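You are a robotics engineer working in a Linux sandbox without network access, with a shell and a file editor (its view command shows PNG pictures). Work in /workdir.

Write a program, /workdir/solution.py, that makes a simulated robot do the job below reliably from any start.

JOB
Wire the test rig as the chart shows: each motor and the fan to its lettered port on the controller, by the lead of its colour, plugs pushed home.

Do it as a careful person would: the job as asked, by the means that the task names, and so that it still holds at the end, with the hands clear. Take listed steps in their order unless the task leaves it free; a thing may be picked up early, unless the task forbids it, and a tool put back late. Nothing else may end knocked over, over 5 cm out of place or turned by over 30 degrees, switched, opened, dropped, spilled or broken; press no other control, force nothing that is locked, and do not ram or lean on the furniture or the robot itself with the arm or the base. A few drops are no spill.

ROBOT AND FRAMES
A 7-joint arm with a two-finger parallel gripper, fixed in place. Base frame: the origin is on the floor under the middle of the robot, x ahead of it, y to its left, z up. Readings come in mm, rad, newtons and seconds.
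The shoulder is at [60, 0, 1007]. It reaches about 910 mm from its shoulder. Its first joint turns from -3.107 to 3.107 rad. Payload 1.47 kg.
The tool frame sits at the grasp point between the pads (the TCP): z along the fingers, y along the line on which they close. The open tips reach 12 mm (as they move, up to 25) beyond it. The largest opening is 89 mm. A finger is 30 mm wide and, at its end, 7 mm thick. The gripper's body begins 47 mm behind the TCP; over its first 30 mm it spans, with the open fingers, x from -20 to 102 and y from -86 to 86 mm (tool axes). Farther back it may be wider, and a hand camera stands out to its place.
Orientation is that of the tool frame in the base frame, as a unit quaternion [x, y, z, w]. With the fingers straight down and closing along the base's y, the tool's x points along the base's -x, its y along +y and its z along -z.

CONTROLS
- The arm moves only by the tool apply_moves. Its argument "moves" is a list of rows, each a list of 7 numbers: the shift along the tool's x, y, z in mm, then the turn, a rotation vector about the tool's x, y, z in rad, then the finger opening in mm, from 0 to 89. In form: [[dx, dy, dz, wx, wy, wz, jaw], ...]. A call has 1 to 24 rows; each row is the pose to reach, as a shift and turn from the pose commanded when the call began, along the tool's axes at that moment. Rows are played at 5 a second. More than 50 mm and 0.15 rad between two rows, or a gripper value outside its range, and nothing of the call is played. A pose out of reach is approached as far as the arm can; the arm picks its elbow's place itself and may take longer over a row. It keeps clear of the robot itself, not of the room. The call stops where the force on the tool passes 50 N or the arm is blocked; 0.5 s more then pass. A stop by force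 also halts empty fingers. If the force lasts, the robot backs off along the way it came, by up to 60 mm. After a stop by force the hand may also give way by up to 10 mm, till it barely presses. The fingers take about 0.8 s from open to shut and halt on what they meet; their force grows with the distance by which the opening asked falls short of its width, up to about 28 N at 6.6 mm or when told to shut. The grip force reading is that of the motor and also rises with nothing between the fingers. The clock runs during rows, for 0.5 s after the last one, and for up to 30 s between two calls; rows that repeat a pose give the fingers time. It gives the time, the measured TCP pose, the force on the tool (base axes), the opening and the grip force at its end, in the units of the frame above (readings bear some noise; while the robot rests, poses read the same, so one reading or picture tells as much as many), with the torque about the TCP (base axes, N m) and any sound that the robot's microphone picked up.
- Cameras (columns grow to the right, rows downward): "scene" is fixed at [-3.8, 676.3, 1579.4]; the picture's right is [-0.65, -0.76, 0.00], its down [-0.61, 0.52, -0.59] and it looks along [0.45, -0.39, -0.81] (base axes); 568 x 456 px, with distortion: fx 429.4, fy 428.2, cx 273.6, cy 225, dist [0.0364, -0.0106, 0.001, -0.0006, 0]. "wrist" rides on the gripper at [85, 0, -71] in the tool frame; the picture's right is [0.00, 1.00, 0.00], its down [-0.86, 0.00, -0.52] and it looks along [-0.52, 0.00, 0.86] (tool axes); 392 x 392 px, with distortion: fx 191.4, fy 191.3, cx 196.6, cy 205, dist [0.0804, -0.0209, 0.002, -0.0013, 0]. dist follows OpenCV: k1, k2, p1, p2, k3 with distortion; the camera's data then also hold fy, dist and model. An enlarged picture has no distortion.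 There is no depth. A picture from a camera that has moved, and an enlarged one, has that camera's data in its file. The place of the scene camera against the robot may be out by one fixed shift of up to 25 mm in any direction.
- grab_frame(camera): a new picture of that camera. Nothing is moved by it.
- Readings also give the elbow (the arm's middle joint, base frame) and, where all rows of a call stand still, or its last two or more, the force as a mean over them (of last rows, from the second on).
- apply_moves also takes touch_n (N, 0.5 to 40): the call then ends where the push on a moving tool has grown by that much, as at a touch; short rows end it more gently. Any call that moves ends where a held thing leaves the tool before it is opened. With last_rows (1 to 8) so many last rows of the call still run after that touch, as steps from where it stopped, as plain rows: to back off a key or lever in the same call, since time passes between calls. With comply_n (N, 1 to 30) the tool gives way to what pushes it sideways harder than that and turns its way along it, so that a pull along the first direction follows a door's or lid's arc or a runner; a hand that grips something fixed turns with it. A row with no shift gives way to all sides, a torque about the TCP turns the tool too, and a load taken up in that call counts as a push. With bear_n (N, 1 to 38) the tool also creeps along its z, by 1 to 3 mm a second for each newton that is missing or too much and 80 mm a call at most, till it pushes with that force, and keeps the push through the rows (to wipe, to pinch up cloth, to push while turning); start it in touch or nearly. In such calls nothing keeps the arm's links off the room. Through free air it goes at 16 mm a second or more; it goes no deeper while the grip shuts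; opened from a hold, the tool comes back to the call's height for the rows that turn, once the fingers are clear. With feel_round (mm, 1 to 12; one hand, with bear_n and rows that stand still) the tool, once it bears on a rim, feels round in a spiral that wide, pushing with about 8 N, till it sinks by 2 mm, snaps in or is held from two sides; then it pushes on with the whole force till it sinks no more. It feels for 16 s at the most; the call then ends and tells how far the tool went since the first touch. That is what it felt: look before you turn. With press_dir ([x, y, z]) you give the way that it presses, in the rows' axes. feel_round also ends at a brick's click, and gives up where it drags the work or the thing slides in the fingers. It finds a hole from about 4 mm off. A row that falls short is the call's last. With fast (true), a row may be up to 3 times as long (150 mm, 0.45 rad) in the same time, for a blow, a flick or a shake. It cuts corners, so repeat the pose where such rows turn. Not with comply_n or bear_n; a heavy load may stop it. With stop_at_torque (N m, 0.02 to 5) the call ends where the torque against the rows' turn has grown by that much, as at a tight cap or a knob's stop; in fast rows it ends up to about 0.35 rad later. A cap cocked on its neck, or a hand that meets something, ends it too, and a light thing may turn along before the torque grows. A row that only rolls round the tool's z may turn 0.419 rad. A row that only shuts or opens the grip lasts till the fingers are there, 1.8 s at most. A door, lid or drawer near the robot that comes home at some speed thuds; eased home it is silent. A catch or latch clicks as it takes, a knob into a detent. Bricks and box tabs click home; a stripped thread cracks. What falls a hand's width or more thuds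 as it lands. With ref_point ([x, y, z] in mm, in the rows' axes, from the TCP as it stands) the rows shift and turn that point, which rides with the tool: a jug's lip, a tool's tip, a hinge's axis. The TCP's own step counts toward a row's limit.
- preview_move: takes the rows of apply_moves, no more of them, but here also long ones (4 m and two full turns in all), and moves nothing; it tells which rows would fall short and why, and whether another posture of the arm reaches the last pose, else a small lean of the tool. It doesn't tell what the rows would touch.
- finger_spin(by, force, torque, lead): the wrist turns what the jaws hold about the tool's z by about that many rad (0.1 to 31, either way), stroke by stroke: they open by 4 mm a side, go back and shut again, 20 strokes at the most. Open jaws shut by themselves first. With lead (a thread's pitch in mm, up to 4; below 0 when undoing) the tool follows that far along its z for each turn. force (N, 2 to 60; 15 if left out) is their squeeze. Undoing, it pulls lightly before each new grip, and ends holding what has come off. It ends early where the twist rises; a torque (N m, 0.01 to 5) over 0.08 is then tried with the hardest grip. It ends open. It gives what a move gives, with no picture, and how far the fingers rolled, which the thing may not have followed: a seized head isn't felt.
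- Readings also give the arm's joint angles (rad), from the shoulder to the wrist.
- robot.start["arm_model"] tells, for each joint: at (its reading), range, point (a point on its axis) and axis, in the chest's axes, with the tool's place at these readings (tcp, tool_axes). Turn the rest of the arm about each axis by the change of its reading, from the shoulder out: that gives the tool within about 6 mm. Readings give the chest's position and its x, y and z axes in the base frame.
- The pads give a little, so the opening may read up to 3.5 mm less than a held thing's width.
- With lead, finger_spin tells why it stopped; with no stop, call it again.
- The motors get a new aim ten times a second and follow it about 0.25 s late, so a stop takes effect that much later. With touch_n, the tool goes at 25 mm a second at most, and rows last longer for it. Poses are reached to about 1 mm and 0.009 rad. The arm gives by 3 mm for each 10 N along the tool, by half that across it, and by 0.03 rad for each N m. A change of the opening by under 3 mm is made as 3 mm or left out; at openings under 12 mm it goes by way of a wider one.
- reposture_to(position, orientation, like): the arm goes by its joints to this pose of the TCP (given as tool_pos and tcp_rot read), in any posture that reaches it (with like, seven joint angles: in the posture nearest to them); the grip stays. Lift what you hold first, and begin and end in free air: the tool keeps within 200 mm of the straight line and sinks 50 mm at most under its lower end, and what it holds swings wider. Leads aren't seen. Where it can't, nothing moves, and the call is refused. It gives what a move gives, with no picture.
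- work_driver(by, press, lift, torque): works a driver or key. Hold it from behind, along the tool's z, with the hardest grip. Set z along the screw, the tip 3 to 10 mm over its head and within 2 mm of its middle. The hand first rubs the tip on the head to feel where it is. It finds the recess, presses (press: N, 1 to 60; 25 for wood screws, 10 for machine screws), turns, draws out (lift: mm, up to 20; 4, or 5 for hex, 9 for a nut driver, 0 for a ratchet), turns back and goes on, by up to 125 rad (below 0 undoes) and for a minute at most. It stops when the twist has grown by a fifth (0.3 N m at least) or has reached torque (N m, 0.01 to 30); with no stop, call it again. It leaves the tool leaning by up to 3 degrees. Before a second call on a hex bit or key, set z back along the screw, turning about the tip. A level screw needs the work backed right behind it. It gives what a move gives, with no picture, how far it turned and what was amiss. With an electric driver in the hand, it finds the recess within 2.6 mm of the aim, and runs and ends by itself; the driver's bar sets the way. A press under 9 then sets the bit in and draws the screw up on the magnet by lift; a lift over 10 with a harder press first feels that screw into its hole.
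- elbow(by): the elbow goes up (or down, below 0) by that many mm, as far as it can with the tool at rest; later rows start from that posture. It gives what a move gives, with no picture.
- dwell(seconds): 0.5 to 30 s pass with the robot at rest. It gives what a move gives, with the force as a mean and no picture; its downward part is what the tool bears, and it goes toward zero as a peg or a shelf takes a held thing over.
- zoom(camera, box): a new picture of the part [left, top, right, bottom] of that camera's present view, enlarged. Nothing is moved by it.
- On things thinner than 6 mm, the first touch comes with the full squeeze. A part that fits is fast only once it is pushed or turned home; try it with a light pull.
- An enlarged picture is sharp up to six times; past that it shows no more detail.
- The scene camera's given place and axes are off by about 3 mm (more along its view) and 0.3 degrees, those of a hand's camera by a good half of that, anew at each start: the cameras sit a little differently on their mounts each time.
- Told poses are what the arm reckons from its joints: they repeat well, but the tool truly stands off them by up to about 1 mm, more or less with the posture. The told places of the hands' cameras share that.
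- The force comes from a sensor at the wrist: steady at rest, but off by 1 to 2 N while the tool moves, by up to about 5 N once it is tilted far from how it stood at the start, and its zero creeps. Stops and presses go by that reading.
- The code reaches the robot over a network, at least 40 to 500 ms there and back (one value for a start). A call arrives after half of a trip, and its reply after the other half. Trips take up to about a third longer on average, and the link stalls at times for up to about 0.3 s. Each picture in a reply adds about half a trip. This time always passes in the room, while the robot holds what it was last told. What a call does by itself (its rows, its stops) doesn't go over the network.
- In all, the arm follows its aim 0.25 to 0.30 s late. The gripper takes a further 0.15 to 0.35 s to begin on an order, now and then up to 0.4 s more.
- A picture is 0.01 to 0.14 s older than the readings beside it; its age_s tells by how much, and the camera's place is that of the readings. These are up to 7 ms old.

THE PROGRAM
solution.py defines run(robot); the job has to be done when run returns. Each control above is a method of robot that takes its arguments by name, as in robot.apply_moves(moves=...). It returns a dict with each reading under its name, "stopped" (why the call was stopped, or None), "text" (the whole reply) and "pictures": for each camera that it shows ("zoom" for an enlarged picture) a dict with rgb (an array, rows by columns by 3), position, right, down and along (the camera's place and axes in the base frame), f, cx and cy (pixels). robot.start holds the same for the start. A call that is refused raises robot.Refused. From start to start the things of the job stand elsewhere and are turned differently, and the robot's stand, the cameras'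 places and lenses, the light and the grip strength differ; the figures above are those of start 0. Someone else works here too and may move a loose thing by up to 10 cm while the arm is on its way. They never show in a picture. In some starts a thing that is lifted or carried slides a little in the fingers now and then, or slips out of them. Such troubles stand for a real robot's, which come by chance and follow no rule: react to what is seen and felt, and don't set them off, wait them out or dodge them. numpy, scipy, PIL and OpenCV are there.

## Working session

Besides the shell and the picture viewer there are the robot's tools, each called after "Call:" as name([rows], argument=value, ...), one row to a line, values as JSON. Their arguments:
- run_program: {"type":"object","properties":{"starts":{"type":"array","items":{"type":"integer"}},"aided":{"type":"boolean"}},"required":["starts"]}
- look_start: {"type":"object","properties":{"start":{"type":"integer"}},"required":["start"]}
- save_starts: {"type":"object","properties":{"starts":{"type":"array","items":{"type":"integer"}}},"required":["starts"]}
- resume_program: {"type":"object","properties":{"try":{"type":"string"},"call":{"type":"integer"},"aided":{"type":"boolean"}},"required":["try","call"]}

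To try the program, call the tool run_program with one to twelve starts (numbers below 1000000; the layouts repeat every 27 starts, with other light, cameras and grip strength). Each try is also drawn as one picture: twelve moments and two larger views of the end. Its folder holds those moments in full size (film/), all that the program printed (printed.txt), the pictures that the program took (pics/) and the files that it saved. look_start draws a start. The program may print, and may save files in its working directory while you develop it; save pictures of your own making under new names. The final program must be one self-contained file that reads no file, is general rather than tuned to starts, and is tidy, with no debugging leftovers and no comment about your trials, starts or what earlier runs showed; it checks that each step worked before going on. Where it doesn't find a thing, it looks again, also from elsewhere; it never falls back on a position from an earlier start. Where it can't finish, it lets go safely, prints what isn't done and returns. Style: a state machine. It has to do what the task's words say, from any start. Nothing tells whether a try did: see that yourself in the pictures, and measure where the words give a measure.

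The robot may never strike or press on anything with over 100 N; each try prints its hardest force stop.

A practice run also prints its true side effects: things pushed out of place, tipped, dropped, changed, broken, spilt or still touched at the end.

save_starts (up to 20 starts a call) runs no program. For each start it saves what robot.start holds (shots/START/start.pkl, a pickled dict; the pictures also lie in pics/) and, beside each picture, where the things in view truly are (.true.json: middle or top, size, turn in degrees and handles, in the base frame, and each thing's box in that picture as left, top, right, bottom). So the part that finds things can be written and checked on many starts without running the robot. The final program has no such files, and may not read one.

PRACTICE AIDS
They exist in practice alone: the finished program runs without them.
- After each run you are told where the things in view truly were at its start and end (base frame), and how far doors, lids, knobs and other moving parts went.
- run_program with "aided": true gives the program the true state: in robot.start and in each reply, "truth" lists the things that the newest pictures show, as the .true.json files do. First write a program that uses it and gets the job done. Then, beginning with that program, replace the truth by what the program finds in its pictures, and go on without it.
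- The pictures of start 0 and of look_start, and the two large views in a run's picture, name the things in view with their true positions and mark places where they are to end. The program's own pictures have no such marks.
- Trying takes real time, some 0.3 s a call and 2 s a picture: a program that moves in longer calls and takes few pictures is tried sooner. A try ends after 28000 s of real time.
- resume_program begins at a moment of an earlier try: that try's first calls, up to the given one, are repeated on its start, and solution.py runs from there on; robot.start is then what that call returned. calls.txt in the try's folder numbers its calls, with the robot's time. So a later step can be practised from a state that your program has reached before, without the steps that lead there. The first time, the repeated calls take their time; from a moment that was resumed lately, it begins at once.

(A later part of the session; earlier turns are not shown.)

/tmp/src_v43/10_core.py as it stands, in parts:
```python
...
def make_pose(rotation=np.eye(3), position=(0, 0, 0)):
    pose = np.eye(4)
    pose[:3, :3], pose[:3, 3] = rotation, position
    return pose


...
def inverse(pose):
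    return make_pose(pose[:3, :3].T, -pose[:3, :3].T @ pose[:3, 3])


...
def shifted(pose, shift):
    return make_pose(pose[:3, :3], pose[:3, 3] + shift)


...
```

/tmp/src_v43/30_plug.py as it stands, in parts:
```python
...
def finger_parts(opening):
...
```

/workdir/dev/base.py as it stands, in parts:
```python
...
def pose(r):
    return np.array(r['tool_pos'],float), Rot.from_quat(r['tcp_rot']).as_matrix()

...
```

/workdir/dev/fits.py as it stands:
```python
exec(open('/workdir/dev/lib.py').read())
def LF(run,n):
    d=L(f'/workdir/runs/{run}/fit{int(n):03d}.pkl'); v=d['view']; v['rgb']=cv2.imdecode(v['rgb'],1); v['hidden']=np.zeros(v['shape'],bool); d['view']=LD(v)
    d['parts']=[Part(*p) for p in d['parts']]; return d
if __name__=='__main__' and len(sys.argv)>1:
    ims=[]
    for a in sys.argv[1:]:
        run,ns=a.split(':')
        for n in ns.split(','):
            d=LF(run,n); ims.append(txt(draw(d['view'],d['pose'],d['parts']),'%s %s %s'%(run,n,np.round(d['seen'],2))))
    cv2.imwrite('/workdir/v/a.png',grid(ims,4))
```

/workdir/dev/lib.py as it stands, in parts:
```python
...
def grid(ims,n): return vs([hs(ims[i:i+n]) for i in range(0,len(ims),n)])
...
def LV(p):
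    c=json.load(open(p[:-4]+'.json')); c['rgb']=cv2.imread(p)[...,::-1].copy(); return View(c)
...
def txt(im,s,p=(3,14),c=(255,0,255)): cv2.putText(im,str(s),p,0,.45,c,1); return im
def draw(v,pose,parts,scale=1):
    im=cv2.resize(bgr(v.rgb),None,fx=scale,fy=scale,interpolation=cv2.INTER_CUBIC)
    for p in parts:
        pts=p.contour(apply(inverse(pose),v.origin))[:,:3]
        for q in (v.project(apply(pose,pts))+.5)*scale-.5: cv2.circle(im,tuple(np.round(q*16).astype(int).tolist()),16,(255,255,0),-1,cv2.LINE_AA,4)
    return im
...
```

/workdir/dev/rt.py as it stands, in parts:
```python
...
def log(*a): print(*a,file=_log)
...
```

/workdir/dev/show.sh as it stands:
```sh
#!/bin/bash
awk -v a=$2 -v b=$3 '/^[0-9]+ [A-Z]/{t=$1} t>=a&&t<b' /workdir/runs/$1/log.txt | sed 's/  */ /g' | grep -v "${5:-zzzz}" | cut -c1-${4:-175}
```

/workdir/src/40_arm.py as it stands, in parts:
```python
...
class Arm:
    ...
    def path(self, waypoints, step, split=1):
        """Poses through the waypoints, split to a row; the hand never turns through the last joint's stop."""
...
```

View /workdir/v/a.png

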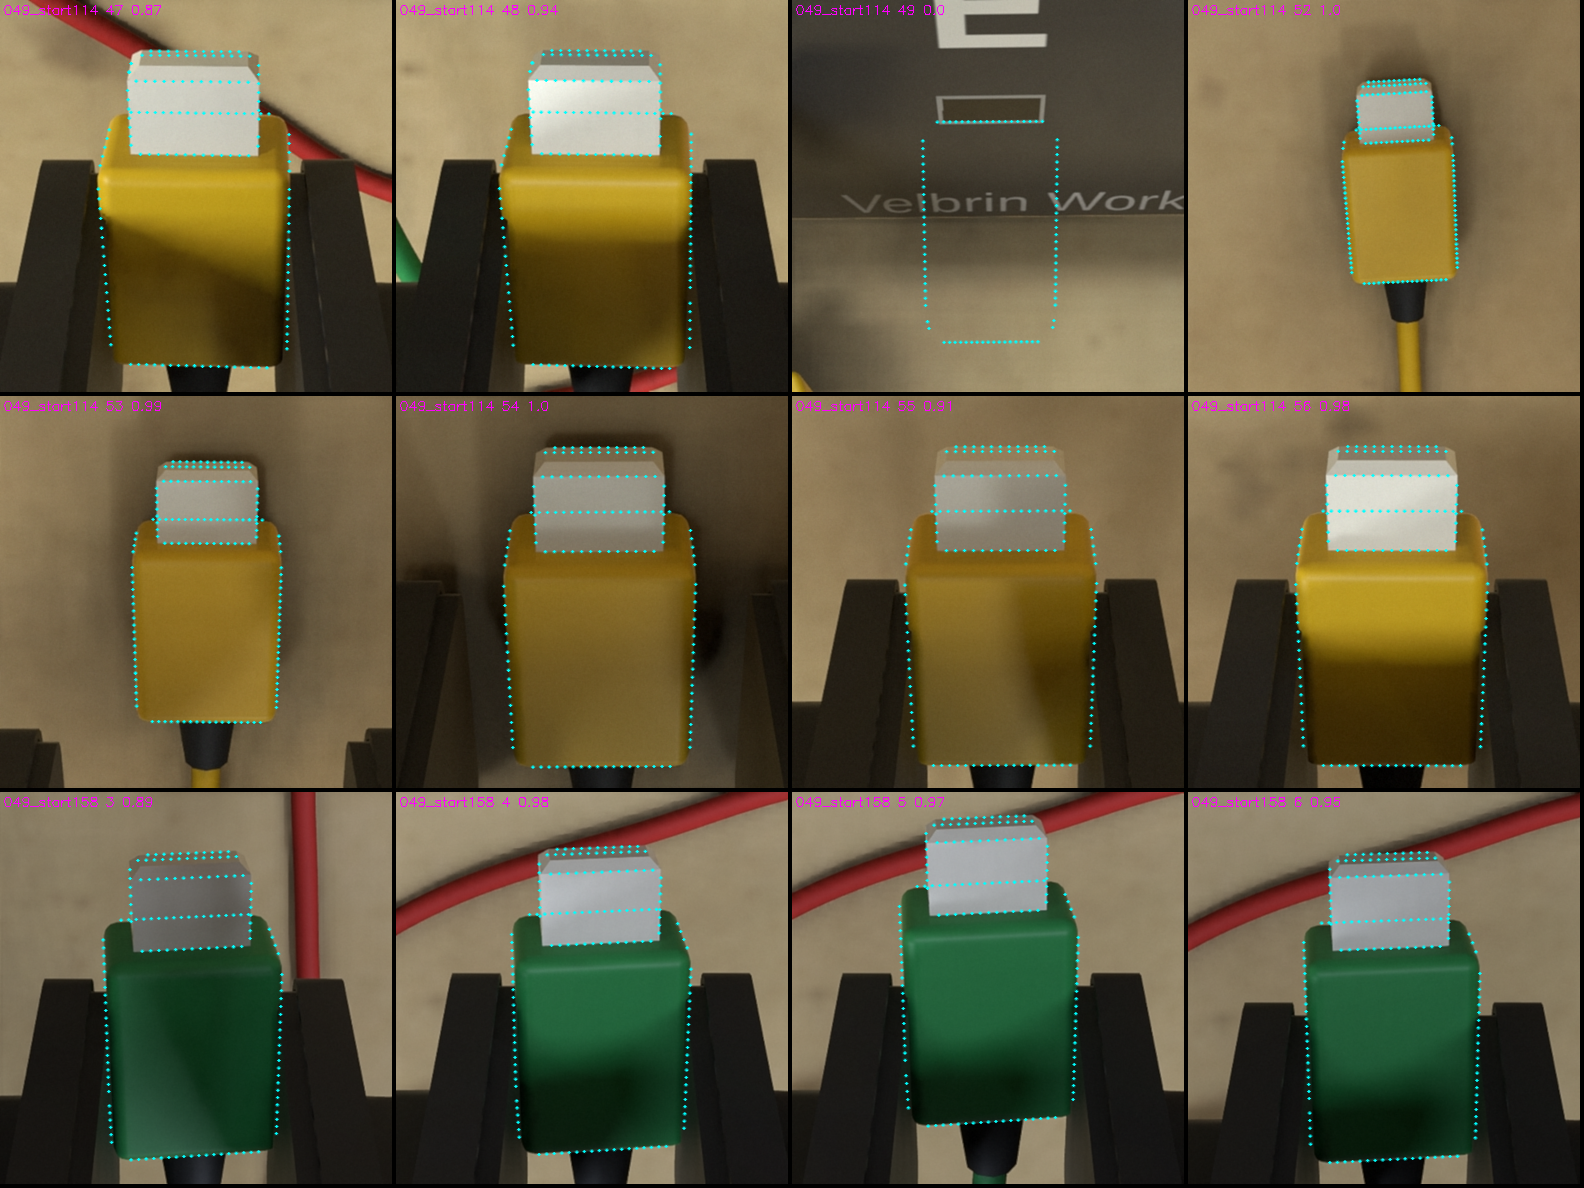

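```bash
cd /workdir; cat runs/04[0179]_*/log.txt | grep PUSH\ [HM] | awk '{k=$2" "$3" "(/felt/?"felt":"plain"); c[k]++} END{for(k in c) print k,c[k]}'; for r in runs/04[0179]_*; do grep -B1 -E "PUSH (MISS|HIT.*felt|HIT False)" $r/log.txt | grep -v '^--' | sed -E 's/ +/ /g; s/.*(intool.*)/\1/; s/socket \[ *([-0-9.]+)[^]]*\]/\1/; s/\), \(/ /g; s/, /@/g' | paste - - | sed "s|^|${r#runs/} |" ; done | cut -c1-290
```

```text
HIT True felt 76
HIT False felt 1
HIT True plain 415
MISS False plain 10
MISS False felt 14
040_start60 intool [ 8.9 0. 21.9] pitch 3.5 roll -0.1	 PUSH HIT True blue 190.8 aim 0.5 felt err [-0.7 -0.1 0.7] F [ 0. -0. -1.] [(7@8.8 0@0.1)@'t8']
040_start60 intool [10.1 0.1 21.8] pitch -7.3 roll 0.4	 PUSH HIT True red 39.9 aim 0.5 felt err [0. 0.6 0.4] F [ 0. -0. -1.] [(4@7.7 0@-0.6)@'t6']
040_start60 intool [ 9.5 -0. 22. ] pitch 3.9 roll -0.7	 PUSH HIT True yellow 275.5 aim 0.5 felt err [-0.3 0.6 0.5] F [ 0. -1. -0.] [(7@8.1 1@-0.6)@'t7']
040_start60 intool [ 9.4 -0. 22.5] pitch 0.9 roll -0.0	 PUSH HIT True white 365.4 aim 0.5 felt err [-0.4 0.1 0.7] F [-1. -0. 0.] [(5@8.1 0@-0.1)@'t7']
040_start74 intool [ 8.8 0.2 20.9] pitch 4.8 roll 1.2	 PUSH MISS False yellow -40. aim 0.5 err [ -0.2 -14.6 0.7] F [-1. 0. -1.] [(6@6.8 9@6.2 12@5.5 16@4.9 20@4.3 24@4.0 0@14.6)@'t11']
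040_start74 intool [ 8.8 0.1 21. ] pitch 5.4 roll 1.4	 PUSH HIT True yellow -40. aim 2.5 felt err [-1. 0.7 0.9] F [-0. -1. -1.] [(9@8.6 1@-0.7)@'t7']
040_start75 intool [ 8.3 0.3 21.8] pitch 4.1 roll 0.0	 PUSH HIT True yellow 275.2 aim 0.5 felt err [-1.1 1.5 1. ] F [ -4. -14. 5.] [(7@7.2 13@6.8 1@-0.1 5@-0.1 11@-0.3 14@-1.5)@'t12']
040_start76 intool [ 8.1 -0.2 24. ] pitch 4.7 roll -6.0	 PUSH HIT True red -274.8 aim 0.5 felt err [ 0.5 0.2 -0.4] F [-0. -1. -0.] [(8@7.5 12@7.2 1@-0.2)@'t7']
040_start76 intool [ 8.7 -0.1 22.6] pitch 3.5 roll -0.1	 PUSH HIT True yellow 274.8 aim 0.5 felt err [0.4 0.4 0.3] F [ 1. -1. 0.] [(6@7.7 1@-0.4)@'t8']
040_start76 intool [ 8.3 -0.1 22.2] pitch 4.0 roll -0.5	 PUSH HIT True white 364.7 aim 0.5 felt err [ 0.4 -0.1 -0.3] F [ 0. -1. 1.] [(6@7.8 1@0.1)@'t7']
040_start80 intool [ 8.8 1. 21.3] pitch 3.6 roll 0.2	 PUSH HIT True red 40.6 aim 0.5 felt err [-1.8 2.4 2.9] F [ 1. -1. 0.] [(9@9.0 1@-2.4)@'t7']
040_start80 intool [ 8.5 0.8 25.1] pitch 2.3 roll -0.3	 PUSH HIT True blue 79.8 aim 0.5 felt err [-1.1 1.3 2. ] F [ 0. -1. 0.] [(8@7.6 1@-1.3)@'t6']
040_start80 intool [ 9.5 0.8 21.4] pitch 3.9 roll -0.1	 PUSH HIT True blue 190.4 aim 0.5 felt err [-1.4 1.7 0.9] F [ 1. -1. 0.] [(5@7.2 9@7.1 14@6.7 1@-1.7)@'t10']
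040_start80 intool [ 9. 0.9 21.3] pitch 3.5 roll 0.4	 PUSH HIT True yellow 275.3 aim 0.5 felt err [-2.2 1. 0.2] F [ 1. -1. 0.] [(5@7.9 1@-1.0)@'t11']
040_start80 intool [ 9.4 1. 21.7] pitch 5.8 roll -0.4	 PUSH HIT True white -0.1 aim 0.5 felt err [-0.9 -0.6 1.5] F [ 1. 7. -3.] [(12@10.2 -7@0.6)@'t6']
040_start82 intool [ 9.2 0.1 18.9] pitch 3.7 roll -0.3	 PUSH HIT True green -190.1 aim 0.5 felt err [0.3 0.7 2.1] F [-0. -1. -0.] [(10@8.6 1@-0.7)@'t6']
040_start82 intool [ 9.4 0.1 19.2] pitch 3.5 roll -0.2	 PUSH HIT True blue 80.1 aim 0.5 felt err [0. 1.3 1.8] F [ 0. -1. -0.] [(8@8.2 1@-1.3)@'t6']
040_start82 intool [ 9. -0.3 23.1] pitch 11.5 roll -6.1	 PUSH MISS False blue 190. aim 0.5 felt err [ 6.5 -10.4 8.2] F [0. 0. 0.] [(7@8.1 9@6.5 13@6.4 0@10.4)@'t22']
040_start82 intool [ 9. 0.1 18.7] pitch 2.9 roll -0.3	 PUSH HIT True red 40. aim 0.5 felt err [1.5 0.9 2.5] F [ 0. -1. 1.] [(9@8.6 1@-0.9)@'t9']
040_start82 intool [ 8.7 -0.2 21.8] pitch 11.7 roll -1.1	 PUSH HIT True yellow -40. aim 0.5 felt err [0.9 0.3 2.7] F [-0. -0. 0.] [(7@7.5 11@7.4 16@7.1 0@-0.3)@'t12']
040_start82 intool [ 9. 0. 18.7] pitch 3.4 roll -0.4	 PUSH HIT True yellow 275.2 aim 0.5 felt err [0.5 1. 2.2] F [ 0. -1. 0.] [(7@8.6 1@-1.0)@'t7']
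040_start82 intool [ 8.2 -0. 21.9] pitch 11.7 roll -0.0	 PUSH HIT True white 0. aim 0.5 felt err [0.2 0.3 2. ] F [-0. -0. 1.] [(11@9.9 0@-0.3)@'t6']
040_start82 intool [ 8.6 -0.1 19. ] pitch 3.9 roll -1.9	 PUSH HIT True white 365.3 aim 0.5 felt err [0.7 1. 2.2] F [-0. -1. 1.] [(7@9.5 1@-1.0)@'t9']
040_start83 intool [ 8.8 0.3 21.5] pitch 4.5 roll -2.0	 PUSH HIT True white -0.1 aim 0.5 felt err [-1.8 1.5 0.7] F [-0. -1. -1.] [(10@7.1 13@6.9 1@-1.5)@'t20']
040_start84 intool [ 9. -0.6 22.1] pitch 3.6 roll -0.1	 PUSH HIT True yellow 275.1 aim 0.5 felt err [-1.1 1.1 1. ] F [ -0. -13. -0.] [(8@7.2 11@7.0 12@6.5 5@3.3 11@3.2 15@2.9 13@-1.1)@'t24']
040_start84 intool [ 7.5 -0.5 20. ] pitch -3.8 roll 0.0	 PUSH HIT True white 365. aim 0.5 felt err [0.2 0.8 0.9] F [-1. -2. 1.] [(9@9.2 2@-0.8)@'t9']
041_start131 intool [ 9.1 -0.1 21.6] pitch 3.2 roll 0.1	 PUSH HIT True red -274.9 aim 0.5 felt err [0.1 0.1 0.3] F [-0. -1. -0.] [(7@7.8 1@-0.1)@'t6']
041_start85 intool [ 8.8 1. 23.5] pitch 3.6 roll 4.8	 PUSH MISS False red 39.8 aim 0.5 err [ -0.2 -14.9 -0.5] F [ 0. 0. -0.] [(6@5.9 8@4.8 12@3.6 14@3.1 14@1.4 22@0.6 0@14.9)@'t10']
041_start86 intool [ 8.5 -0.3 21.7] pitch 3.8 roll -0.5	 PUSH MISS False yellow 275.9 aim 0.5 felt err [-1.3 -3.2 1.8] F [ 13. 17. -10.] [(9@7.6 6@2.9 10@2.8 15@2.6 21@2.5 24@2.2 -17@3.2)@'t26']
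041_start88 intool [ 8.8 0.5 21.5] pitch 4.0 roll 0.6	 PUSH HIT True yellow 275.1 aim 0.5 felt err [-1.2 0.5 0.8] F [-0. -2. 0.] [(8@8.1 2@-0.5)@'t8']
041_start89 intool [ 9.3 -0.2 22.1] pitch 2.9 roll -0.1	 PUSH HIT True blue 190.1 aim 0.5 felt err [-0.2 0.9 1.5] F [ 0. -1. 0.] [(7@8.1 1@-0.9)@'t7']
041_start89 intool [ 9.9 -0.2 21.8] pitch 4.1 roll 0.1	 PUSH HIT True red 39.9 aim 0.5 felt err [0.5 0.6 1. ] F [-0. -1. -0.] [(7@7.6 1@-0.6)@'t7']
041_start89 intool [ 9.3 -0.2 22.3] pitch 3.9 roll -0.4	 PUSH MISS False yellow 275.3 aim 0.5 felt err [ -2.7 -14.2 2.6] F [ 0. -0. 0.] [(7@7.5 11@7.3 15@7.0 2@2.6 6@2.5 12@2.4 15@2.2 19@2.0 21@1.2 25@0.8 0@14.2)@'t27']
041_start89 intool [ 8.6 -0.7 24.9] pitch 11.9 roll -3.0	 PUSH MISS False white -0. aim 0.5 err [ 1.2 -14.9 -0. ] F [ 0. -1. 0.] [(7@7.5 11@6.3 13@5.8 18@5.5 22@5.1 1@14.9)@'t8']
041_start89 intool [ 8.6 -0.7 24.9] pitch 12.4 roll -3.2	 PUSH HIT True white -0. aim 2.5 felt err [-0. -0. -0.3] F [ -0. -11. 0.] [(6@8.1 13@4.2 15@4.0 11@0.0)@'t21']
041_start90 intool [ 8.6 -0.3 22.2] pitch 3.8 roll 0.1	 PUSH MISS False green -190.7 aim 0.5 felt err [ 0.3 -14.5 2.2] F [ 0. -1. 0.] [(8@7.7 2@1.0 7@0.8 13@0.7 16@0.5 19@0.1 23@-0.2 1@14.5)@'t21']
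041_start90 intool [ 9.1 -0.3 22.3] pitch 3.7 roll 0.5	 PUSH HIT True red 40.2 aim 0.5 felt err [ 0.7 -0. 0.7] F [-0. -2. -0.] [(10@8.0 2@0.0)@'t7']
041_start90 intool [ 7.7 -0.5 23.9] pitch 3.5 roll -1.8	 PUSH HIT True red -275.9 aim 0.5 felt err [0.7 0.2 1.2] F [ 0. -2. 0.] [(9@7.8 2@-0.2)@'t6']
041_start90 intool [ 9. -0.3 22.7] pitch 2.9 roll -0.2	 PUSH HIT True blue 190.6 aim 0.5 felt err [-0.2 0.6 1.6] F [ 0. -3. 0.] [(7@7.8 3@-0.6)@'t10']
041_start90 intool [ 8.3 -0. 23. ] pitch 6.4 roll 2.3	 PUSH MISS False white -0.1 aim 0.5 err [ 1.5 -14.9 0.8] F [ 1. -2. 0.] [(7@6.5 10@5.8 12@5.2 16@4.3 22@4.1 25@3.9 2@14.9)@'t9']
041_start90 intool [ 8. -0.1 23.4] pitch 7.5 roll 2.7	 PUSH HIT True white -0.1 aim 2.5 felt err [-0.3 -0.3 0.3] F [ 0. -13. 2.] [(6@7.9 8@4.4 12@4.3 16@3.8 13@0.3)@'t22']
041_start91 intool [ 7.4 0.1 18.5] pitch 3.8 roll -0.6	 PUSH HIT True yellow 275. aim 0.5 felt err [-0.8 1.1 0.6] F [-0. -1. 0.] [(8@7.7 1@-1.1)@'t9']
041_start92 intool [ 9.5 0.6 21.8] pitch 3.6 roll 0.0	 PUSH HIT True blue 190.1 aim 0.5 felt err [-0.3 0.7 0.4] F [-1. -9. 0.] [(7@7.1 12@6.7 10@3.4 14@3.1 9@-0.7)@'t22']
041_start93 intool [ 8.4 -0.4 25.1] pitch 8.6 roll -5.2	 PUSH MISS False yellow -40. aim 0.5 err [ 0.3 -15.5 1. ] F [ 0. -0. -0.] [(5@6.3 8@4.8 11@4.0 16@3.3 19@3.0 22@1.6 0@15.5)@'t9']
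041_start93 intool [ 8.6 -0.5 25.5] pitch 12.5 roll -5.3	 PUSH MISS False yellow -40. aim 2.5 err [ -0.9 -14.3 1.8] F [0. 0. 0.] [(6@6.6 9@5.4 12@4.3 15@3.8 19@3.5 25@3.0 0@14.3)@'t9']
041_start93 intool [ 8.5 -0.4 25.7] pitch 14.7 roll -4.5	 PUSH HIT True yellow -40. aim -1.5 felt err [-0.1 0.8 0.2] F [ 1. -1. -0.] [(9@8.1 1@-0.8)@'t6']
041_start94 intool [ 8.6 0. 22.6] pitch 4.0 roll 0.2	 PUSH MISS False yellow 275.5 aim 0.5 felt err [ -0.8 -14.7 2.8] F [ 0. 0. -0.] [(9@8.2 1@4.1 6@4.1 10@4.0 13@3.8 17@3.4 21@2.9 0@14.7)@'t23']
041_start94 intool [ 8.5 0. 22.7] pitch 4.5 roll 0.1	 PUSH HIT True yellow 275.5 aim 2.5 felt err [ 0.2 -0.3 2. ] F [ 1. -1. -0.] [(7@7.9 1@0.3)@'t6']
041_start98 intool [ 8.7 -1. 21.5] pitch 4.2 roll -0.0	 PUSH MISS False yellow 274.8 aim 0.5 felt err [ -1.8 -14.9 0.8] F [ 0. 0. -0.] [(6@7.1 9@7.0 14@6.6 1@3.2 4@3.2 9@3.0 12@2.9 15@2.9 17@2.6 21@2.2 0@14.9)@'t22']
041_start99 intool [ 8.4 -1.3 21.2] pitch 3.0 roll 0.1	 PUSH HIT True blue 190.1 aim 0.5 felt err [0.2 1.7 2. ] F [ 0. -2. -0.] [(8@7.1 13@6.8 2@-1.7)@'t12']
041_start99 intool [ 8.6 -1.2 23. ] pitch 3.9 roll -0.5	 PUSH MISS False yellow 275.2 aim 0.5 felt err [ -1. -15.3 1.9] F [1. 1. 0.] [(5@7.6 10@7.4 13@7.1 0@1.6 4@1.5 10@1.3 14@1.1 17@0.8 20@0.5 23@-0.1 -1@15.3)@'t23']
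041_start99 intool [ 8.6 -1.1 23. ] pitch 4.6 roll -1.0	 PUSH MISS False yellow 275.2 aim 2.5 felt err [ -0.8 -14.5 2.2] F [1. 1. 1.] [(6@7.0 10@6.8 15@6.4 1@2.0 5@2.0 11@1.8 13@1.6 18@1.2 19@1.0 24@0.4 -1@14.5)@'t23']
041_start99 intool [ 8.6 -1.1 23.1] pitch 5.6 roll -1.1	 PUSH MISS False yellow 275.2 aim -1.5 felt err [-1.4 -3.8 0.3] F [ 14. 19. -10.] [(7@7.4 11@7.1 14@6.5 4@3.8 11@3.7 16@3.5 18@3.4 21@2.9 -19@3.8)@'t30']
041_start99 intool [ 8.9 -1.2 22.7] pitch 4.4 roll 0.0	 PUSH HIT True yellow 275.2 aim 0.5 felt err [-0.1 1.6 0.7] F [ 1. -1. 1.] [(5@7.4 12@7.1 1@-1.6)@'t19']
047_start100 intool [ 7.7 -0. 21.8] pitch 6.5 roll -4.7	 PUSH MISS False yellow -40. aim 0.5 err [ 0.3 -11.7 1.4] F [-0. -3. 0.] [(8@6.7 10@5.0 13@4.0 16@3.5 20@3.2 22@1.4 3@11.7)@'t10']
047_start101 intool [ 9.1 -0.5 21.6] pitch 3.4 roll -0.3	 PUSH HIT True blue 190.2 aim 0.5 felt err [0.2 0.5 1. ] F [-0. -2. -0.] [(7@7.7 2@-0.5)@'t8']
047_start101 intool [ 8.6 -0.5 21.7] pitch 3.9 roll 0.2	 PUSH HIT True yellow 275.1 aim 0.5 felt err [-0.1 0.8 0.8] F [-1. -1. 0.] [(7@7.1 13@6.9 1@-0.8)@'t8']
047_start101 intool [ 8.6 -0.9 25.2] pitch 11.9 roll -2.0	 PUSH MISS False white 0. aim 0.5 err [ 2. -15.5 -0.4] F [-1. -0. -0.] [(7@7.3 7@5.7 10@4.6 13@3.9 16@2.8 18@1.9 23@1.4 0@15.5)@'t11']
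047_start102 intool [ 8.3 -0.6 22.9] pitch 4.5 roll 1.6	 PUSH HIT True white 365.3 aim 0.5 felt err [ 1. 0.5 -1.3] F [ 0. -2. 1.] [(5@7.8 2@-0.5)@'t7']
047_start105 intool [ 9.2 1. 19.7] pitch 7.8 roll 0.6	 PUSH HIT True blue 190.2 aim 0.5 felt err [-0.5 1.8 3.6] F [ 0. -1. 0.] [(10@7.6 1@-1.8)@'t7']
047_start105 intool [ 8.6 1.3 19.2] pitch 3.1 roll 5.3	 PUSH HIT True blue 80.1 aim 0.5 felt err [-0.1 1.5 3.1] F [ 1. -1. -0.] [(8@6.4 12@6.2 1@-1.5)@'t8']
047_start105 intool [ 9.4 1. 17.5] pitch 3.3 roll 0.2	 PUSH HIT True green -80.2 aim 0.5 felt err [-0.3 1.6 4. ] F [ 0. -1. -1.] [(6@7.9 1@-1.6)@'t9']
047_start105 intool [ 9.1 0.9 16.4] pitch 2.6 roll 0.4	 PUSH HIT True green -190.2 aim 0.5 felt err [-0.5 2. 3.9] F [-0. -2. 0.] [(7@7.7 2@-2.0)@'t8']
047_start105 intool [ 9.1 1. 17.1] pitch 3.0 roll 0.4	 PUSH HIT True red -275.3 aim 0.5 felt err [1. 1.7 2.6] F [ 0. -1. -1.] [(9@7.3 14@7.2 1@-1.7)@'t8']
047_start105 intool [ 9.8 0.9 16.5] pitch 2.2 roll -0.3	 PUSH HIT True red 40.2 aim 0.5 felt err [-0.1 1.7 2.4] F [ 0. -2. -0.] [(9@6.9 13@6.9 2@-1.7)@'t8']
047_start105 intool [ 8.6 0.9 17.7] pitch 4.4 roll 0.0	 PUSH HIT True yellow -40. aim 0.5 felt err [0. 1.5 3. ] F [ 1. -1. -0.] [(9@8.0 1@-1.5)@'t9']
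047_start105 intool [ 8.4 1. 17.3] pitch 3.8 roll 0.4	 PUSH HIT True white 365. aim 0.5 felt err [-0.5 1.1 3.1] F [ 1. -2. 0.] [(7@9.0 2@-1.1)@'t12']
047_start88 intool [ 9.1 0.5 21.8] pitch 3.1 roll 0.4	 PUSH HIT True blue 190.4 aim 0.5 felt err [-0.9 1.1 0.1] F [-0. -1. 0.] [(4@7.8 1@-1.1)@'t9']
047_start88 intool [ 9.3 0.5 21.2] pitch 3.7 roll 0.2	 PUSH HIT True yellow 275.2 aim 0.5 felt err [-1.1 0.6 0.3] F [-0. -2. 0.] [(6@7.6 2@-0.6)@'t9']
047_start88 intool [ 8.7 0.4 21.4] pitch 4.0 roll 0.4	 PUSH HIT True white 0.1 aim 0.5 felt err [-0.5 0.3 0.1] F [ 0. -1. -1.] [(5@7.8 1@-0.3)@'t6']
047_start88 intool [ 8.7 0.4 21.5] pitch 3.9 roll -0.2	 PUSH HIT True white 365.1 aim 0.5 felt err [-1.5 1.1 0.7] F [-1. -2. 1.] [(7@8.8 2@-1.1)@'t7']
047_start91 intool [ 7.1 -0. 21.4] pitch 3.7 roll -1.4	 PUSH HIT True white 364.6 aim 0.5 felt err [-0.1 0.5 -0.2] F [-0. -1. 0.] [(5@7.8 1@-0.5)@'t6']
047_start97 intool [ 9.5 -0.1 22.1] pitch 1.0 roll 0.2	 PUSH HIT True blue 190.1 aim 0.5 felt err [-1.4 0.9 0.7] F [-1. -1. -0.] [(5@6.8 8@6.4 13@6.4 1@-0.9)@'t15']
049_start107 intool [ 8.7 0.2 21.4] pitch 3.6 roll -0.0	 PUSH HIT True red 40.1 aim 0.5 felt err [0.4 0.7 0.4] F [ 0. -1. -1.] [(6@7.6 1@-0.7)@'t8']
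049_start107 intool [ 9.4 0.1 21.7] pitch 3.8 roll -0.2	 PUSH HIT True blue 189.8 aim 0.5 felt err [-1.8 0.6 1.1] F [ 0. -1. -1.] [(9@8.0 1@-0.6)@'t12']
049_start107 intool [ 8.2 0.1 21.6] pitch 4.3 roll -0.1	 PUSH HIT True yellow -40. aim 0.5 felt err [-0.2 -0.4 -0.2] F [-0. -8. 3.] [(7@7.7 1@0.3 1@2.2 6@2.1 8@0.4)@'t16']
049_start107 intool [ 9.1 0.2 21.8] pitch 3.9 roll 1.3	 PUSH HIT True yellow 275. aim 0.5 felt err [-0.2 -0.7 0.9] F [-3. -9. 2.] [(6@7.8 1@2.2 0@3.6 5@3.5 9@3.4 9@0.7)@'t12']
049_start107 intool [ 9.5 0.1 21.6] pitch 3.7 roll -0.7	 PUSH HIT True white 364.8 aim 0.5 felt err [-0.2 0.5 0.3] F [ -2. -13. 0.] [(9@9.6 2@2.9 1@3.8 6@3.7 10@3.7 13@3.5 16@3.2 13@-0.5)@'t12']
049_start108 intool [ 9.5 0.2 22.3] pitch 3.6 roll 0.3	 PUSH HIT True green -79.4 aim 0.5 felt err [-1.6 1.3 2.4] F [ 0. -1. -0.] [(11@8.2 1@-1.3)@'t8']
049_start108 intool [ 9.9 -0.2 21.6] pitch 4.0 roll -0.5	 PUSH HIT True blue 79.4 aim 0.5 felt err [-0.5 -0.5 1.6] F [ 2. -9. 0.] [(11@8.0 7@4.4 8@4.5 13@4.5 9@0.5)@'t22']
049_start108 intool [ 9. -0. 21.1] pitch 3.5 roll 0.5	 PUSH HIT True red 39.8 aim 0.5 felt err [-0.2 0.5 3.6] F [ 0. -9. 2.] [(9@7.9 2@2.0 3@3.8 8@3.7 14@3.1 9@-0.5)@'t18']
049_start108 intool [ 9.4 0.2 24.5] pitch 8.5 roll 5.1	 PUSH MISS False yellow -40. aim 0.5 felt err [ -1.3 -13.9 0.9] F [-0. -1. -1.] [(14@8.8 3@6.4 3@7.7 1@13.9)@'t11']
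049_start109 intool [ 9.7 0.6 22.4] pitch -0.1 roll 0.4	 PUSH HIT True green -190.3 aim 0.5 felt err [-0.3 1.1 1.9] F [ 0. -1. -0.] [(8@7.7 1@-1.1)@'t8']
049_start109 intool [ 8.9 0.5 21.6] pitch 3.4 roll -0.5	 PUSH HIT True blue 190.2 aim 0.5 felt err [-0.9 0.5 0.7] F [ 0. -1. -0.] [(8@7.6 1@-0.5)@'t10']
049_start109 intool [ 9. 0.6 21.3] pitch 2.9 roll 0.4	 PUSH HIT True red -275.4 aim 0.5 felt err [0.2 0.4 0.7] F [ 0. -1. -0.] [(6@7.7 1@-0.4)@'t8']
049_start109 intool [ 9.2 0.6 21.6] pitch 3.8 roll -0.3	 PUSH HIT True yellow 275.3 aim 0.5 felt err [-0.5 0.6 1. ] F [-0. -1. 0.] [(8@8.1 1@-0.6)@'t9']
049_start109 intool [ 8.8 0.4 23.5] pitch 5.1 roll -0.5	 PUSH HIT True white 0. aim 0.5 felt err [-0.5 0.2 0.5] F [-1. -1. 0.] [(5@7.7 1@-0.2)@'t6']
049_start109 intool [ 9. 0.5 21.7] pitch 4.1 roll -0.2	 PUSH HIT True white 365.2 aim 0.5 felt err [-0.6 0.4 0.1] F [-0. -1. 0.] [(5@7.6 1@-0.4)@'t7']
049_start110 intool [ 7.6 0.9 24.8] pitch 11.5 roll 1.5	 PUSH MISS False red 40. aim 0.5 err [ -1.2 -14.9 0.1] F [ 1. 1. -0.] [(5@5.9 10@5.6 14@5.4 19@5.2 21@4.4 23@2.9 -1@14.9)@'t12']
049_start111 intool [ 8.5 -0.3 24.1] pitch 4.8 roll -4.9	 PUSH HIT True white 0.1 aim 0.5 felt err [0.2 0.3 0. ] F [-0. -0. -0.] [(6@7.6 0@-0.3)@'t6']
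049_start112 intool [ 8.8 -0.7 21.6] pitch 3.8 roll 0.3	 PUSH HIT True yellow 275.3 aim 0.5 felt err [-1.2 1.5 0.4] F [ 1. -2. -0.] [(9@7.0 13@6.8 2@-1.5)@'t9']
049_start113 intool [ 8.8 -0.1 23.3] pitch 7.3 roll -1.1	 PUSH MISS False yellow -40.1 aim 0.5 err [ 0.2 -13.8 2.2] F [ 0. 1. -0.] [(5@5.8 8@4.8 11@4.1 15@3.5 20@3.1 23@2.9 -1@13.8)@'t9']
049_start113 intool [ 8.4 0.1 22.1] pitch 3.6 roll -0.6	 PUSH HIT True yellow 275.5 aim 0.5 felt err [-1.1 1.6 -0.7] F [ 0. -0. -0.] [(4@6.9 8@6.6 13@6.1 0@-1.6)@'t8']
049_start114 intool [ 7.3 0.8 20.7] pitch 3.3 roll 3.9	 PUSH HIT False yellow -40.3 aim 0.5 felt err [ 0.3 -5.2 0.5] F [-0. 20. -9.] [(7@7.7 1@0.9 1@2.0 7@1.9 10@1.8 15@1.6 19@1.4 23@1.1 -20@5.2)@'t18']
049_start114 intool [ 9.7 0.7 21.5] pitch 4.6 roll 0.7	 PUSH HIT True yellow -40.3 aim 0.5 felt err [0.5 0.7 1.7] F [ 0. -1. -1.] [(8@7.6 1@-0.7)@'t7']
049_start115 intool [ 9.4 0.6 22.7] pitch 3.2 roll 0.0	 PUSH HIT True blue 80.2 aim 0.5 felt err [-0.2 0.5 1.6] F [ 0. -2. -1.] [(7@7.8 2@-0.5)@'t8']
049_start115 intool [ 8.7 0.6 22.6] pitch 4.1 roll -0.1	 PUSH HIT True white 364.9 aim 0.5 felt err [-0.1 0.7 0.4] F [-1. -2. -1.] [(4@7.8 2@-0.7)@'t8']
049_start115 intool [ 8.7 0.1 25.8] pitch 3.0 roll -6.4	 PUSH MISS False red -275. aim 0.5 felt err [ 0.6 -14.7 1.3] F [-0. -0. -1.] [(8@7.2 12@6.7 2@2.3 3@3.9 8@3.7 12@3.6 18@3.4 21@3.0 24@2.8 0@14.7)@'t26']
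049_start115 intool [ 8.5 0.1 26. ] pitch 5.3 roll -6.0	 PUSH MISS False red -275. aim 2.5 felt err [ -0.3 -14.7 1.6] F [-0. -0. -1.] [(10@8.7 2@1.8 1@3.8 7@3.7 12@3.6 16@3.3 20@3.1 25@2.8 0@14.7)@'t16']
049_start158 intool [ 7.1 -0.8 24.5] pitch 7.5 roll -6.3	 PUSH MISS False green -80.1 aim 0.5 felt err [ 0.5 -16.8 -0.9] F [ 0. 0. -0.] [(7@6.8 12@6.5 -4@0.7 -3@1.5 0@1.4 7@1.3 13@1.2 17@1.1 20@0.8 23@0.5 0@16.8)@'t32']
049_start158 intool [ 9.6 -1. 26.3] pitch 7.8 roll -6.2	 PUSH MISS False green -80.1 aim 2.5 felt err [ 0.7 -14.8 -0.6] F [-0. 0. -0.] [(9@8.2 1@1.6 4@3.6 7@3.5 11@3.2 17@3.0 20@2.7 22@1.8 0@14.8)@'t25']
```

```bash
cd /workdir; for r in runs/04[0179]_*; do echo -n "${r#runs/} "; grep lens $r/log.txt | tr -s ' ' | tr '\n' ' '; python3 - $r <<'P'
import sys,re,numpy as np
t=open(sys.argv[1]+'/log.txt').read()
e=np.array([[float(x) for x in m.split()] for m in re.findall(r'PUSH HIT True.*err \[([^]]*)\]',t)])
z=[float(m.split()[2]) for m in re.findall(r'held.*intool \[([^]]*)\]',t)]
g=[float(m) for m in re.findall(r'look [01].[09]\d \(\S+ \S+ (\S+) ',t)]
print('err',np.round(np.median(e,0),1),'intool z %.1f'%np.median(z),'look z %.1f'%np.median(g),'felt',t.count('felt'))
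P
done; dev/show.sh 047_start105 0 130 200 | head -30
```

```text
040_start60  lens [-1.35 0.46 0.62] 0.62 err [-0.1  0.5  0. ] intool z 22.5 look z 5.1 felt 4
040_start74  lens [ 1.27 -0.06 -1.45] 0.49 err [-0.1  0.4 -0.2] intool z 21.9 look z 5.0 felt 1
040_start75  lens [-1.56 2.19 1.52] 0.55 err [-0.4  0.9  0. ] intool z 21.8 look z 5.1 felt 1
040_start76  lens [-0.98 0.48 -1.42] 0.58 err [ 0.2  0.2 -0.4] intool z 22.5 look z 4.7 felt 3
040_start78  lens [-2.21 -0.9 -1.12] 0.52 err [-0.2  1.   0.6] intool z 21.8 look z 5.5 felt 0
040_start79  lens [ 0.6 1.05 -0.94] 0.47 err [0.6 1.  0.4] intool z 21.5 look z 5.5 felt 0
040_start80  lens [-1.78 -1.51 0.12] 0.31  lens [ 1.81 -0.54 -4.21] 0.48 err [-1.   0.9  1. ] intool z 21.5 look z 5.4 felt 5
040_start81  lens [ 2.05 -0.04 -2.6 ] 0.52 err [1.  0.4 0.2] intool z 21.5 look z 5.7 felt 0
040_start82  lens [ 1.68 0.53 -3.13] 0.44  lens [ 1.48 0.37 -3.15] 0.44  lens [ 1.35 0.33 -3.19] 0.44 err [0.4 0.6 2.1] intool z 19.1 look z 8.4 felt 8
040_start83  lens [-0.02 0.98 1.12] 0.63 err [-0.4  1.1  0.4] intool z 21.5 look z 5.6 felt 1
040_start84  lens [-1.23 3.08 1.17] 0.35  lens [ 2.42 1.83 -3.88] 0.50 err [-0.1  1.   0.6] intool z 21.3 look z 5.5 felt 2
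040_start87  lens [ 0.32 -0.67 -2.1 ] 0.48 err [0.2 0.2 0.4] intool z 21.6 look z 5.7 felt 0
041_start131  lens [ 0.4 -1.03 -0.43] 0.63 err [ 0.2 -0.   0. ] intool z 22.1 look z 5.3 felt 1
041_start85  lens [ 1.18 1.24 -2.88] 0.53 err [-0.6  0.8 -0.2] intool z 22.0 look z 4.7 felt 0
041_start86  lens [ 0.29 0.78 -1.35] 0.58  lens [-0.27 -0.33 -0.1 ] 0.58 err [0.4 0.4 0. ] intool z 22.1 look z 5.2 felt 1
041_start88  lens [-2.94 -1.09 -2.75] 0.53 err [-0.6  0.4 -0.1] intool z 21.6 look z 6.2 felt 1
041_start89  lens [-1.62 -1.54 -2.29] 0.55 err [0.  0.2 0.5] intool z 21.8 look z 5.3 felt 4
041_start90  lens [ 0.1 -0.92 0.37] 0.59 err [0.4 0.  0.6] intool z 22.4 look z 6.0 felt 5
041_start91  lens [-1.23 1.6 1.17] 0.54 err [-0.3  0.7 -0.1] intool z 21.6 look z 7.2 felt 1
041_start92  lens [ 0.32 -0.2 -1.36] 0.53 err [-0.5  0.6  0.1] intool z 21.9 look z 5.2 felt 1
041_start93  lens [-1.46 -0.29 1.33] 0.60 err [0.2 0.4 0.2] intool z 22.2 look z 5.4 felt 1
041_start94  lens [-0.04 0.92 -0.65] 0.48 err [ 0.4 -0.   0.1] intool z 22.2 look z 5.9 felt 2
041_start98  lens [-1.67 0.5 1.4 ] 0.60 err [0.  0.9 0.6] intool z 21.6 look z 5.6 felt 1
041_start99  lens [-2.21 0.49 -0.04] 0.57 err [0.2 0.7 0.4] intool z 21.7 look z 5.9 felt 5
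047_start100  lens [ 0.42 0.2 -2.86] 0.52 err [-0.1  0.5  0.2] intool z 21.6 look z 5.5 felt 0
047_start101  lens [-0.62 1. -1.6 ] 0.58 err [0.2 0.5 0.2] intool z 21.7 look z 5.6 felt 2
047_start102  lens [ 0.62 -2.43 -3.16] 0.52 err [ 1.   0.4 -0.6] intool z 22.9 look z 3.9 felt 1
047_start103  lens [-0.51 -0.07 2.89] 0.62 err [ 0.4  0.6 -0.2] intool z 21.7 look z 5.3 felt 0
047_start105  lens [ 2.14 1.35 -0.01] 0.36  lens [1.93 1.42 1.82] 0.38  lens [1.57 1.4 2.23] 0.36 err [-0.2  1.6  3. ] intool z 17.7 look z 9.2 felt 8
047_start106  lens [ 0.98 -0.96 0.99] 0.57 err [-0.2  0.6 -0.2] intool z 21.8 look z 4.7 felt 0
047_start88  lens [-3.01 -1.09 -2.64] 0.52 err [-0.5  0.4  0.2] intool z 21.5 look z 5.5 felt 4
047_start91  lens [-1.21 1.55 1.28] 0.52 err [-0.2  0.7 -0.5] intool z 21.8 look z 4.6 felt 1
047_start95  lens [ 0.4 1.4 -2.7] 0.51 err [-0.4  0.9  0.2] intool z 21.5 look z 5.4 felt 0
047_start96  lens [-1.89 -1.11 1.35] 0.57 err [-0.2  1.   0. ] intool z 21.6 look z 5.1 felt 0
047_start97  lens [ 0.35 -0.12 1.87] 0.56 err [0.2 1.3 0.1] intool z 22.0 look z 4.9 felt 1
047_start99  lens [-2.12 0.48 -0.12] 0.57 err [0.4 0.8 0.4] intool z 21.7 look z 5.8 felt 0
049_start107  lens [-0.06 -2.32 -2.72] 0.52 err [-0.2  0.4  0.3] intool z 21.8 look z 5.7 felt 5
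049_start108  lens [-1.32 1.53 -2.62] 0.52 err [-0.8  0.6  1.6] intool z 21.2 look z 6.0 felt 4
049_start109  lens [ 1.72 1.09 -0.17] 0.57 err [-0.4  0.4  0.3] intool z 21.6 look z 5.4 felt 6
049_start110  lens [-0.39 -0.97 0.24] 0.53 err [-0.4  1.  -0.2] intool z 22.0 look z 4.8 felt 0
049_start111  lens [-1.06 1.36 2.29] 0.36  lens [ 2.28 0.12 -2.7 ] 0.43  lens [ 2.23 0.01 -2.76] 0.46 err [ 0.4  0.4 -0. ] intool z 22.3 look z 5.0 felt 1
049_start112  lens [ 1.66 -1.25 -4.01] 0.51 err [-0.2  0.7  0.2] intool z 21.5 look z 5.4 felt 1
049_start113  lens [-1.67 0.12 0.54] 0.56 err [-0.4  1.2 -0.2] intool z 22.1 look z 5.0 felt 1
049_start114  lens [ 1.44 -0.77 -2.91] 0.49 err [0.2 0.7 0.4] intool z 21.9 look z 5.9 felt 2
049_start115  lens [-0.78 -0.66 0.94] 0.59 err [-0.2  0.5 -0.1] intool z 22.7 look z 5.3 felt 4
049_start116  lens [ 0.44 -0.19 -3.22] 0.47 err [0.  0.9 0.4] intool z 21.3 look z 5.7 felt 0
049_start117  lens [ 1.6 -0.41 -3.52] 0.46 err [-0.   0.9  0.2] intool z 21.9 look z 5.3 felt 0
049_start158  lens [-1.1 -0.14 1.94] 0.64 err [0.6 0.6 0.2] intool z 21.9 look z 5.4 felt 2
0 FIND_RIG 
5 CALIBRATE 
 lens [ 2.14 1.35 -0.01] 0.36
 lens [1.93 1.42 1.82] 0.38
 lens [1.57 1.4 2.23] 0.36
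16 READ_RIG 
62 SURVEY 
77 CHOOSE 
 plan01 blue ['(-56.0 -170.0 6.0 h-168 u0 r0)', '(294.0 -94.0 6.0 h12 u0 r0)'] take (294.0 -94.0 6.0 h12 u0 r0) cost 1.3 firm to 190 
77 PICK blue
 fit000 look 0.99 (294.8 -96.8 8.8 h12 u-1 r1) moved [ 0.2 -2.9 2.8] intool [ -2.9 3.4 110.9] pitch 12.6 roll -0.8
 fit001 look 0.95 (295.1 -97.0 9.2 h12 u-0 r-0) moved [ 0.2 -0.2 0.5] intool [ 5.6 -0.1 56.1] pitch 11.7 roll 0.6
 fit002 look 1.00 (295.5 -96.8 9.6 h12 u0 r-0) moved [0.4 0.1 0.4] intool [ 9.3 -0.1 19.5] pitch 7.5 roll 0.3
 width 18.0 tool (283.9 -99.4 27.7 h12 u8 r180)
 fit003 held 0.87 (293.6 -98.5 69.6 h11 u0 r-0) moved [-0.1 -1. -0.2] intool [ 9.2 1. 19.7] pitch 7.6 roll 0.5
97 INSERT blue
 fit004 held 1.00 (190.3 -51.8 71.6 h90 u-1 r0) moved [-0. -0. -0.] intool [ 9.2 1. 19.7] pitch 7.8 roll 0.6
 PUSH HIT True blue socket [190.2 -0.2 41.5] aim 0.5 felt err [-0.5 1.8 3.6] F [ 0. -1. 0.] [(10, 7.6), (1, -1.8), 't7']
108 RELEASE blue
 fit005 seat 0.99 (189.6 -12.2 42.9 h90 u-0 r-0) moved [2.5 0.6 1.4] intool [92.3 -0.5 91.4] pitch 22.2 roll 0.1
114 CHOOSE blue
 plan02 blue ['(-46.0 -166.0 6.0 h168 u0 r0)'] take (-46.0 -166.0 6.0 h168 u0 r0) cost 0.9 firm to 80 
120 PICK blue
 fit006 look 0.97 (-46.9 -164.1 8.3 h165 u-1 r1) moved [ 1.3 -1.7 2.3] intool [ 3.6 0.3 108.2] pitch 5.2 roll -1.4
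 fit007 look 1.00 (-47.3 -163.8 9.3 h165 u-0 r0) moved [ 0.5 -0.2 1. ] intool [ 8.9 0.8 52.4] pitch 3.1 roll -0.1
 fit008 look 0.99 (-47.6 -163.5 9.6 h165 u0 r-0) moved [ 0.3 -0.2 0.2] intool [ 8.4 -0. 19.3] pitch 3.9 roll 5.0
 width 18.4 tool (-37.7 -164.4 28.1 h165 u4 r-175)
 fit009 held 0.98 (-44.1 -161.2 70.8 h165 u1 r-0) moved [ 0.2 -1.3 -0. ] intool [ 8.6 1.3 19.2] pitch 3.1 roll 5.4
```

```bash
cd /workdir; ls runs/047_start105/pics | head -12; cat runs/047_start105/pics/$(ls runs/047_start105/pics | grep zoom.json | head -1); head -14 runs/047_start105/joints.txt; head -14 runs/047_start105/calls.txt; ls dev
```

```text
000_scene.json
000_scene.png
000_wrist.json
000_wrist.png
001_scene.json
001_scene.png
004_wrist.json
004_wrist.png
007_zoom.json
007_zoom.png
009_zoom.json
009_zoom.png
{"position": [559.9, 105.9, 960.9], "right": [-0.7091, -0.7051, 0.0047], "down": [-0.6028, 0.6097, 0.5146], "along": [-0.3657, 0.362, -0.8574], "f": 739.9, "cx": 194.2, "cy": 63.4, "age_s": 0.027}0.0  0.958 -0.332 0.012 2.018 0.003 1.456 -2.171 | 274.0 314.0 1092.0 | 449.32 -2.17 | 33.0 -37.1 1301.3 | 0.001 1.0 0.0 0.0
5.4 find_rig 0.572 -0.012 -0.058 1.47 0.002 1.682 -0.309 | 457.0 225.0 1169.0 | 558.31 -0.31 | 103.1 23.8 1301.1 | 0.916 0.4 0.001 -0.001
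11.8 calibrate 0.44 0.099 -0.082 2.159 0.003 0.888 1.143 | 500.0 165.0 890.0 | 415.64 1.15 | 135.0 31.0 1292.8 | 0.924 -0.384 0.001 0.003
13.5 calibrate 0.319 0.25 -0.148 1.963 0.049 0.932 0.932 | 571.0 94.0 890.0 | 462.19 0.97 | 178.9 31.0 1278.2 | 0.924 -0.383 -0.001 -0.001
15.6 calibrate 0.543 -0.005 0.026 2.281 -0.002 0.862 1.358 | 430.0 236.0 891.0 | 384.58 1.36 | 103.2 28.0 1299.9 | 0.923 -0.384 0.002 -0.001
19.8 read_rig 0.831 -0.024 0.592 2.382 -0.616 0.906 2.037 | 206.0 389.0 878.0 | 348.24 1.57 | 63.0 47.0 1301.0 | 0.966 -0.095 0.24 0.023
25.6 read_rig 0.445 0.044 0.188 2.168 0.073 0.805 2.642 | 451.0 300.0 920.0 | 413.53 2.7 | 114.2 37.1 1296.9 | -0.514 0.855 0.036 0.06
28.4 read_rig 0.162 0.475 -0.045 1.567 0.073 1.051 2.405 | 663.0 85.0 914.0 | 542.03 2.45 | 239.0 27.0 1244.0 | -0.4 0.916 0.013 0.03
30.0 read_rig 0.166 0.431 -0.054 1.445 0.068 1.215 2.414 | 663.0 85.0 980.0 | 562.74 2.45 | 227.8 25.0 1251.1 | -0.4 0.916 0.012 0.03
33.6 read_rig 0.646 -0.047 0.138 2.058 0.005 1.133 -0.002 | 384.0 324.0 980.0 | 440.55 0.0 | 86.3 29.2 1302.1 | 0.925 0.381 0.0 0.001
36.1 read_rig 0.726 0.037 0.541 2.548 -0.728 0.286 1.15 | 189.0 430.0 832.0 | 299.6 0.61 | 84.0 57.1 1298.1 | 0.907 0.377 0.176 -0.074
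37.5 read_rig 0.66 -0.056 0.466 2.674 -0.564 0.183 0.88 | 232.0 387.0 833.0 | 268.51 0.46 | 68.9 37.1 1302.1 | 0.906 0.377 0.176 -0.075
38.6 read_rig 0.651 -0.084 0.415 2.717 -0.496 0.15 0.771 | 250.0 368.0 831.0 | 257.92 0.4 | 66.0 31.1 1303.0 | 0.908 0.373 0.175 -0.074
40.0 read_rig 0.705 -0.129 0.222 2.793 -0.286 0.096 0.422 | 293.0 326.0 833.0 | 240.32 0.21 | 62.2 17.2 1303.9 | 0.906 0.377 0.177 -0.073
1 0.1 s grab_frame
2 5.4 s reposture_to
3 5.6 s grab_frame
4 11.8 s apply_moves
5 12.0 s zoom
6 13.5 s apply_moves
7 13.7 s zoom
8 15.6 s apply_moves
9 15.8 s zoom
10 19.8 s apply_moves
11 19.9 s zoom
12 25.6 s apply_moves
13 25.8 s zoom
14 28.4 s apply_moves
base.py
brief.sh
build.sh
e1.py
e2.py
e3.py
e4.py
e5.py
e6.py
e7.py
e8.py
ed.py
fits.py
jplot.py
kin.py
lib.py
lookstat.py
mont.py
odd.sh
plans.py
pstat.py
rect.py
rigs.pkl
rigs_true.pkl
rt.py
show.sh
sidestat.py
t.py
t_bench.py
t_edge.py
t_face.py
t_grasp.py
t_held.py
t_lean.py
t_mask.py
t_rig.py
t_seat.py
t_sign.py
t_sign2.py
t_sign3.py
t_snag.py
t_view.py
trace.py
x_boot.py
x_fold.py
x_kink.py
x_land.py
x_peek.py
x_pull.py
x_push.py
x_roll.py
x_scan.py
x_snag.py
x_wedge.py
x_white.py
```

```bash
cd /workdir; cat > dev/t_cal.py <<'EOF'
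import sys; _a=sys.argv[1:]; sys.argv=sys.argv[:1]
exec(open('/workdir/dev/fits.py').read())
import re
def cal_sets(pat):
    for r in sorted(glob.glob('/workdir/runs/'+pat)):
        if not os.path.exists(r+'/fit000.pkl'): continue
        t=open(r+'/log.txt').read()
        if t.count('CALIBRATE')!=1: continue
        ls=[(np.array([float(x) for x in a.split()]),float(m)) for a,m in re.findall(r'lens \[([^]]*)\] (\S+)',t)]
        e=ls[-1][0] if ls[-1][1]>0.45 else np.zeros(3)
        d=LF(r.split('/')[-1],0); mount=shifted(inverse(d['tool'])@d['view'].pose,e)
        views=[LV(p) for p in sorted(glob.glob(r+'/pics/*_zoom.png'))[:len(ls)]]
        err=np.median([[float(x) for x in m.split()] for m in re.findall(r'PUSH HIT True.*err \[([^]]*)\]',t)],0)
        yield r.split('/')[-1],mount,views,ls,err
if __name__=='__main__' and _a:
    ims=[]
    for name,mount,views,ls,err in cal_sets('04[0179]_*'):
        if name not in _a: continue
        v=views[0]; tool=v.pose@inverse(mount); parts=finger_parts(30.0)
        ims.append(txt(draw(v,tool@make_pose(position=ls[0][0]),parts,1),'%s %s %s'%(name,ls[0][0],ls[0][1])))
    cv2.imwrite('/workdir/v/a.png',grid(ims,4))
EOF
python3 dev/t_cal.py 047_start105 040_start82 049_start108 049_start158 049_start111 040_start80 047_start102 049_start112
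```

```text
(no output)
```

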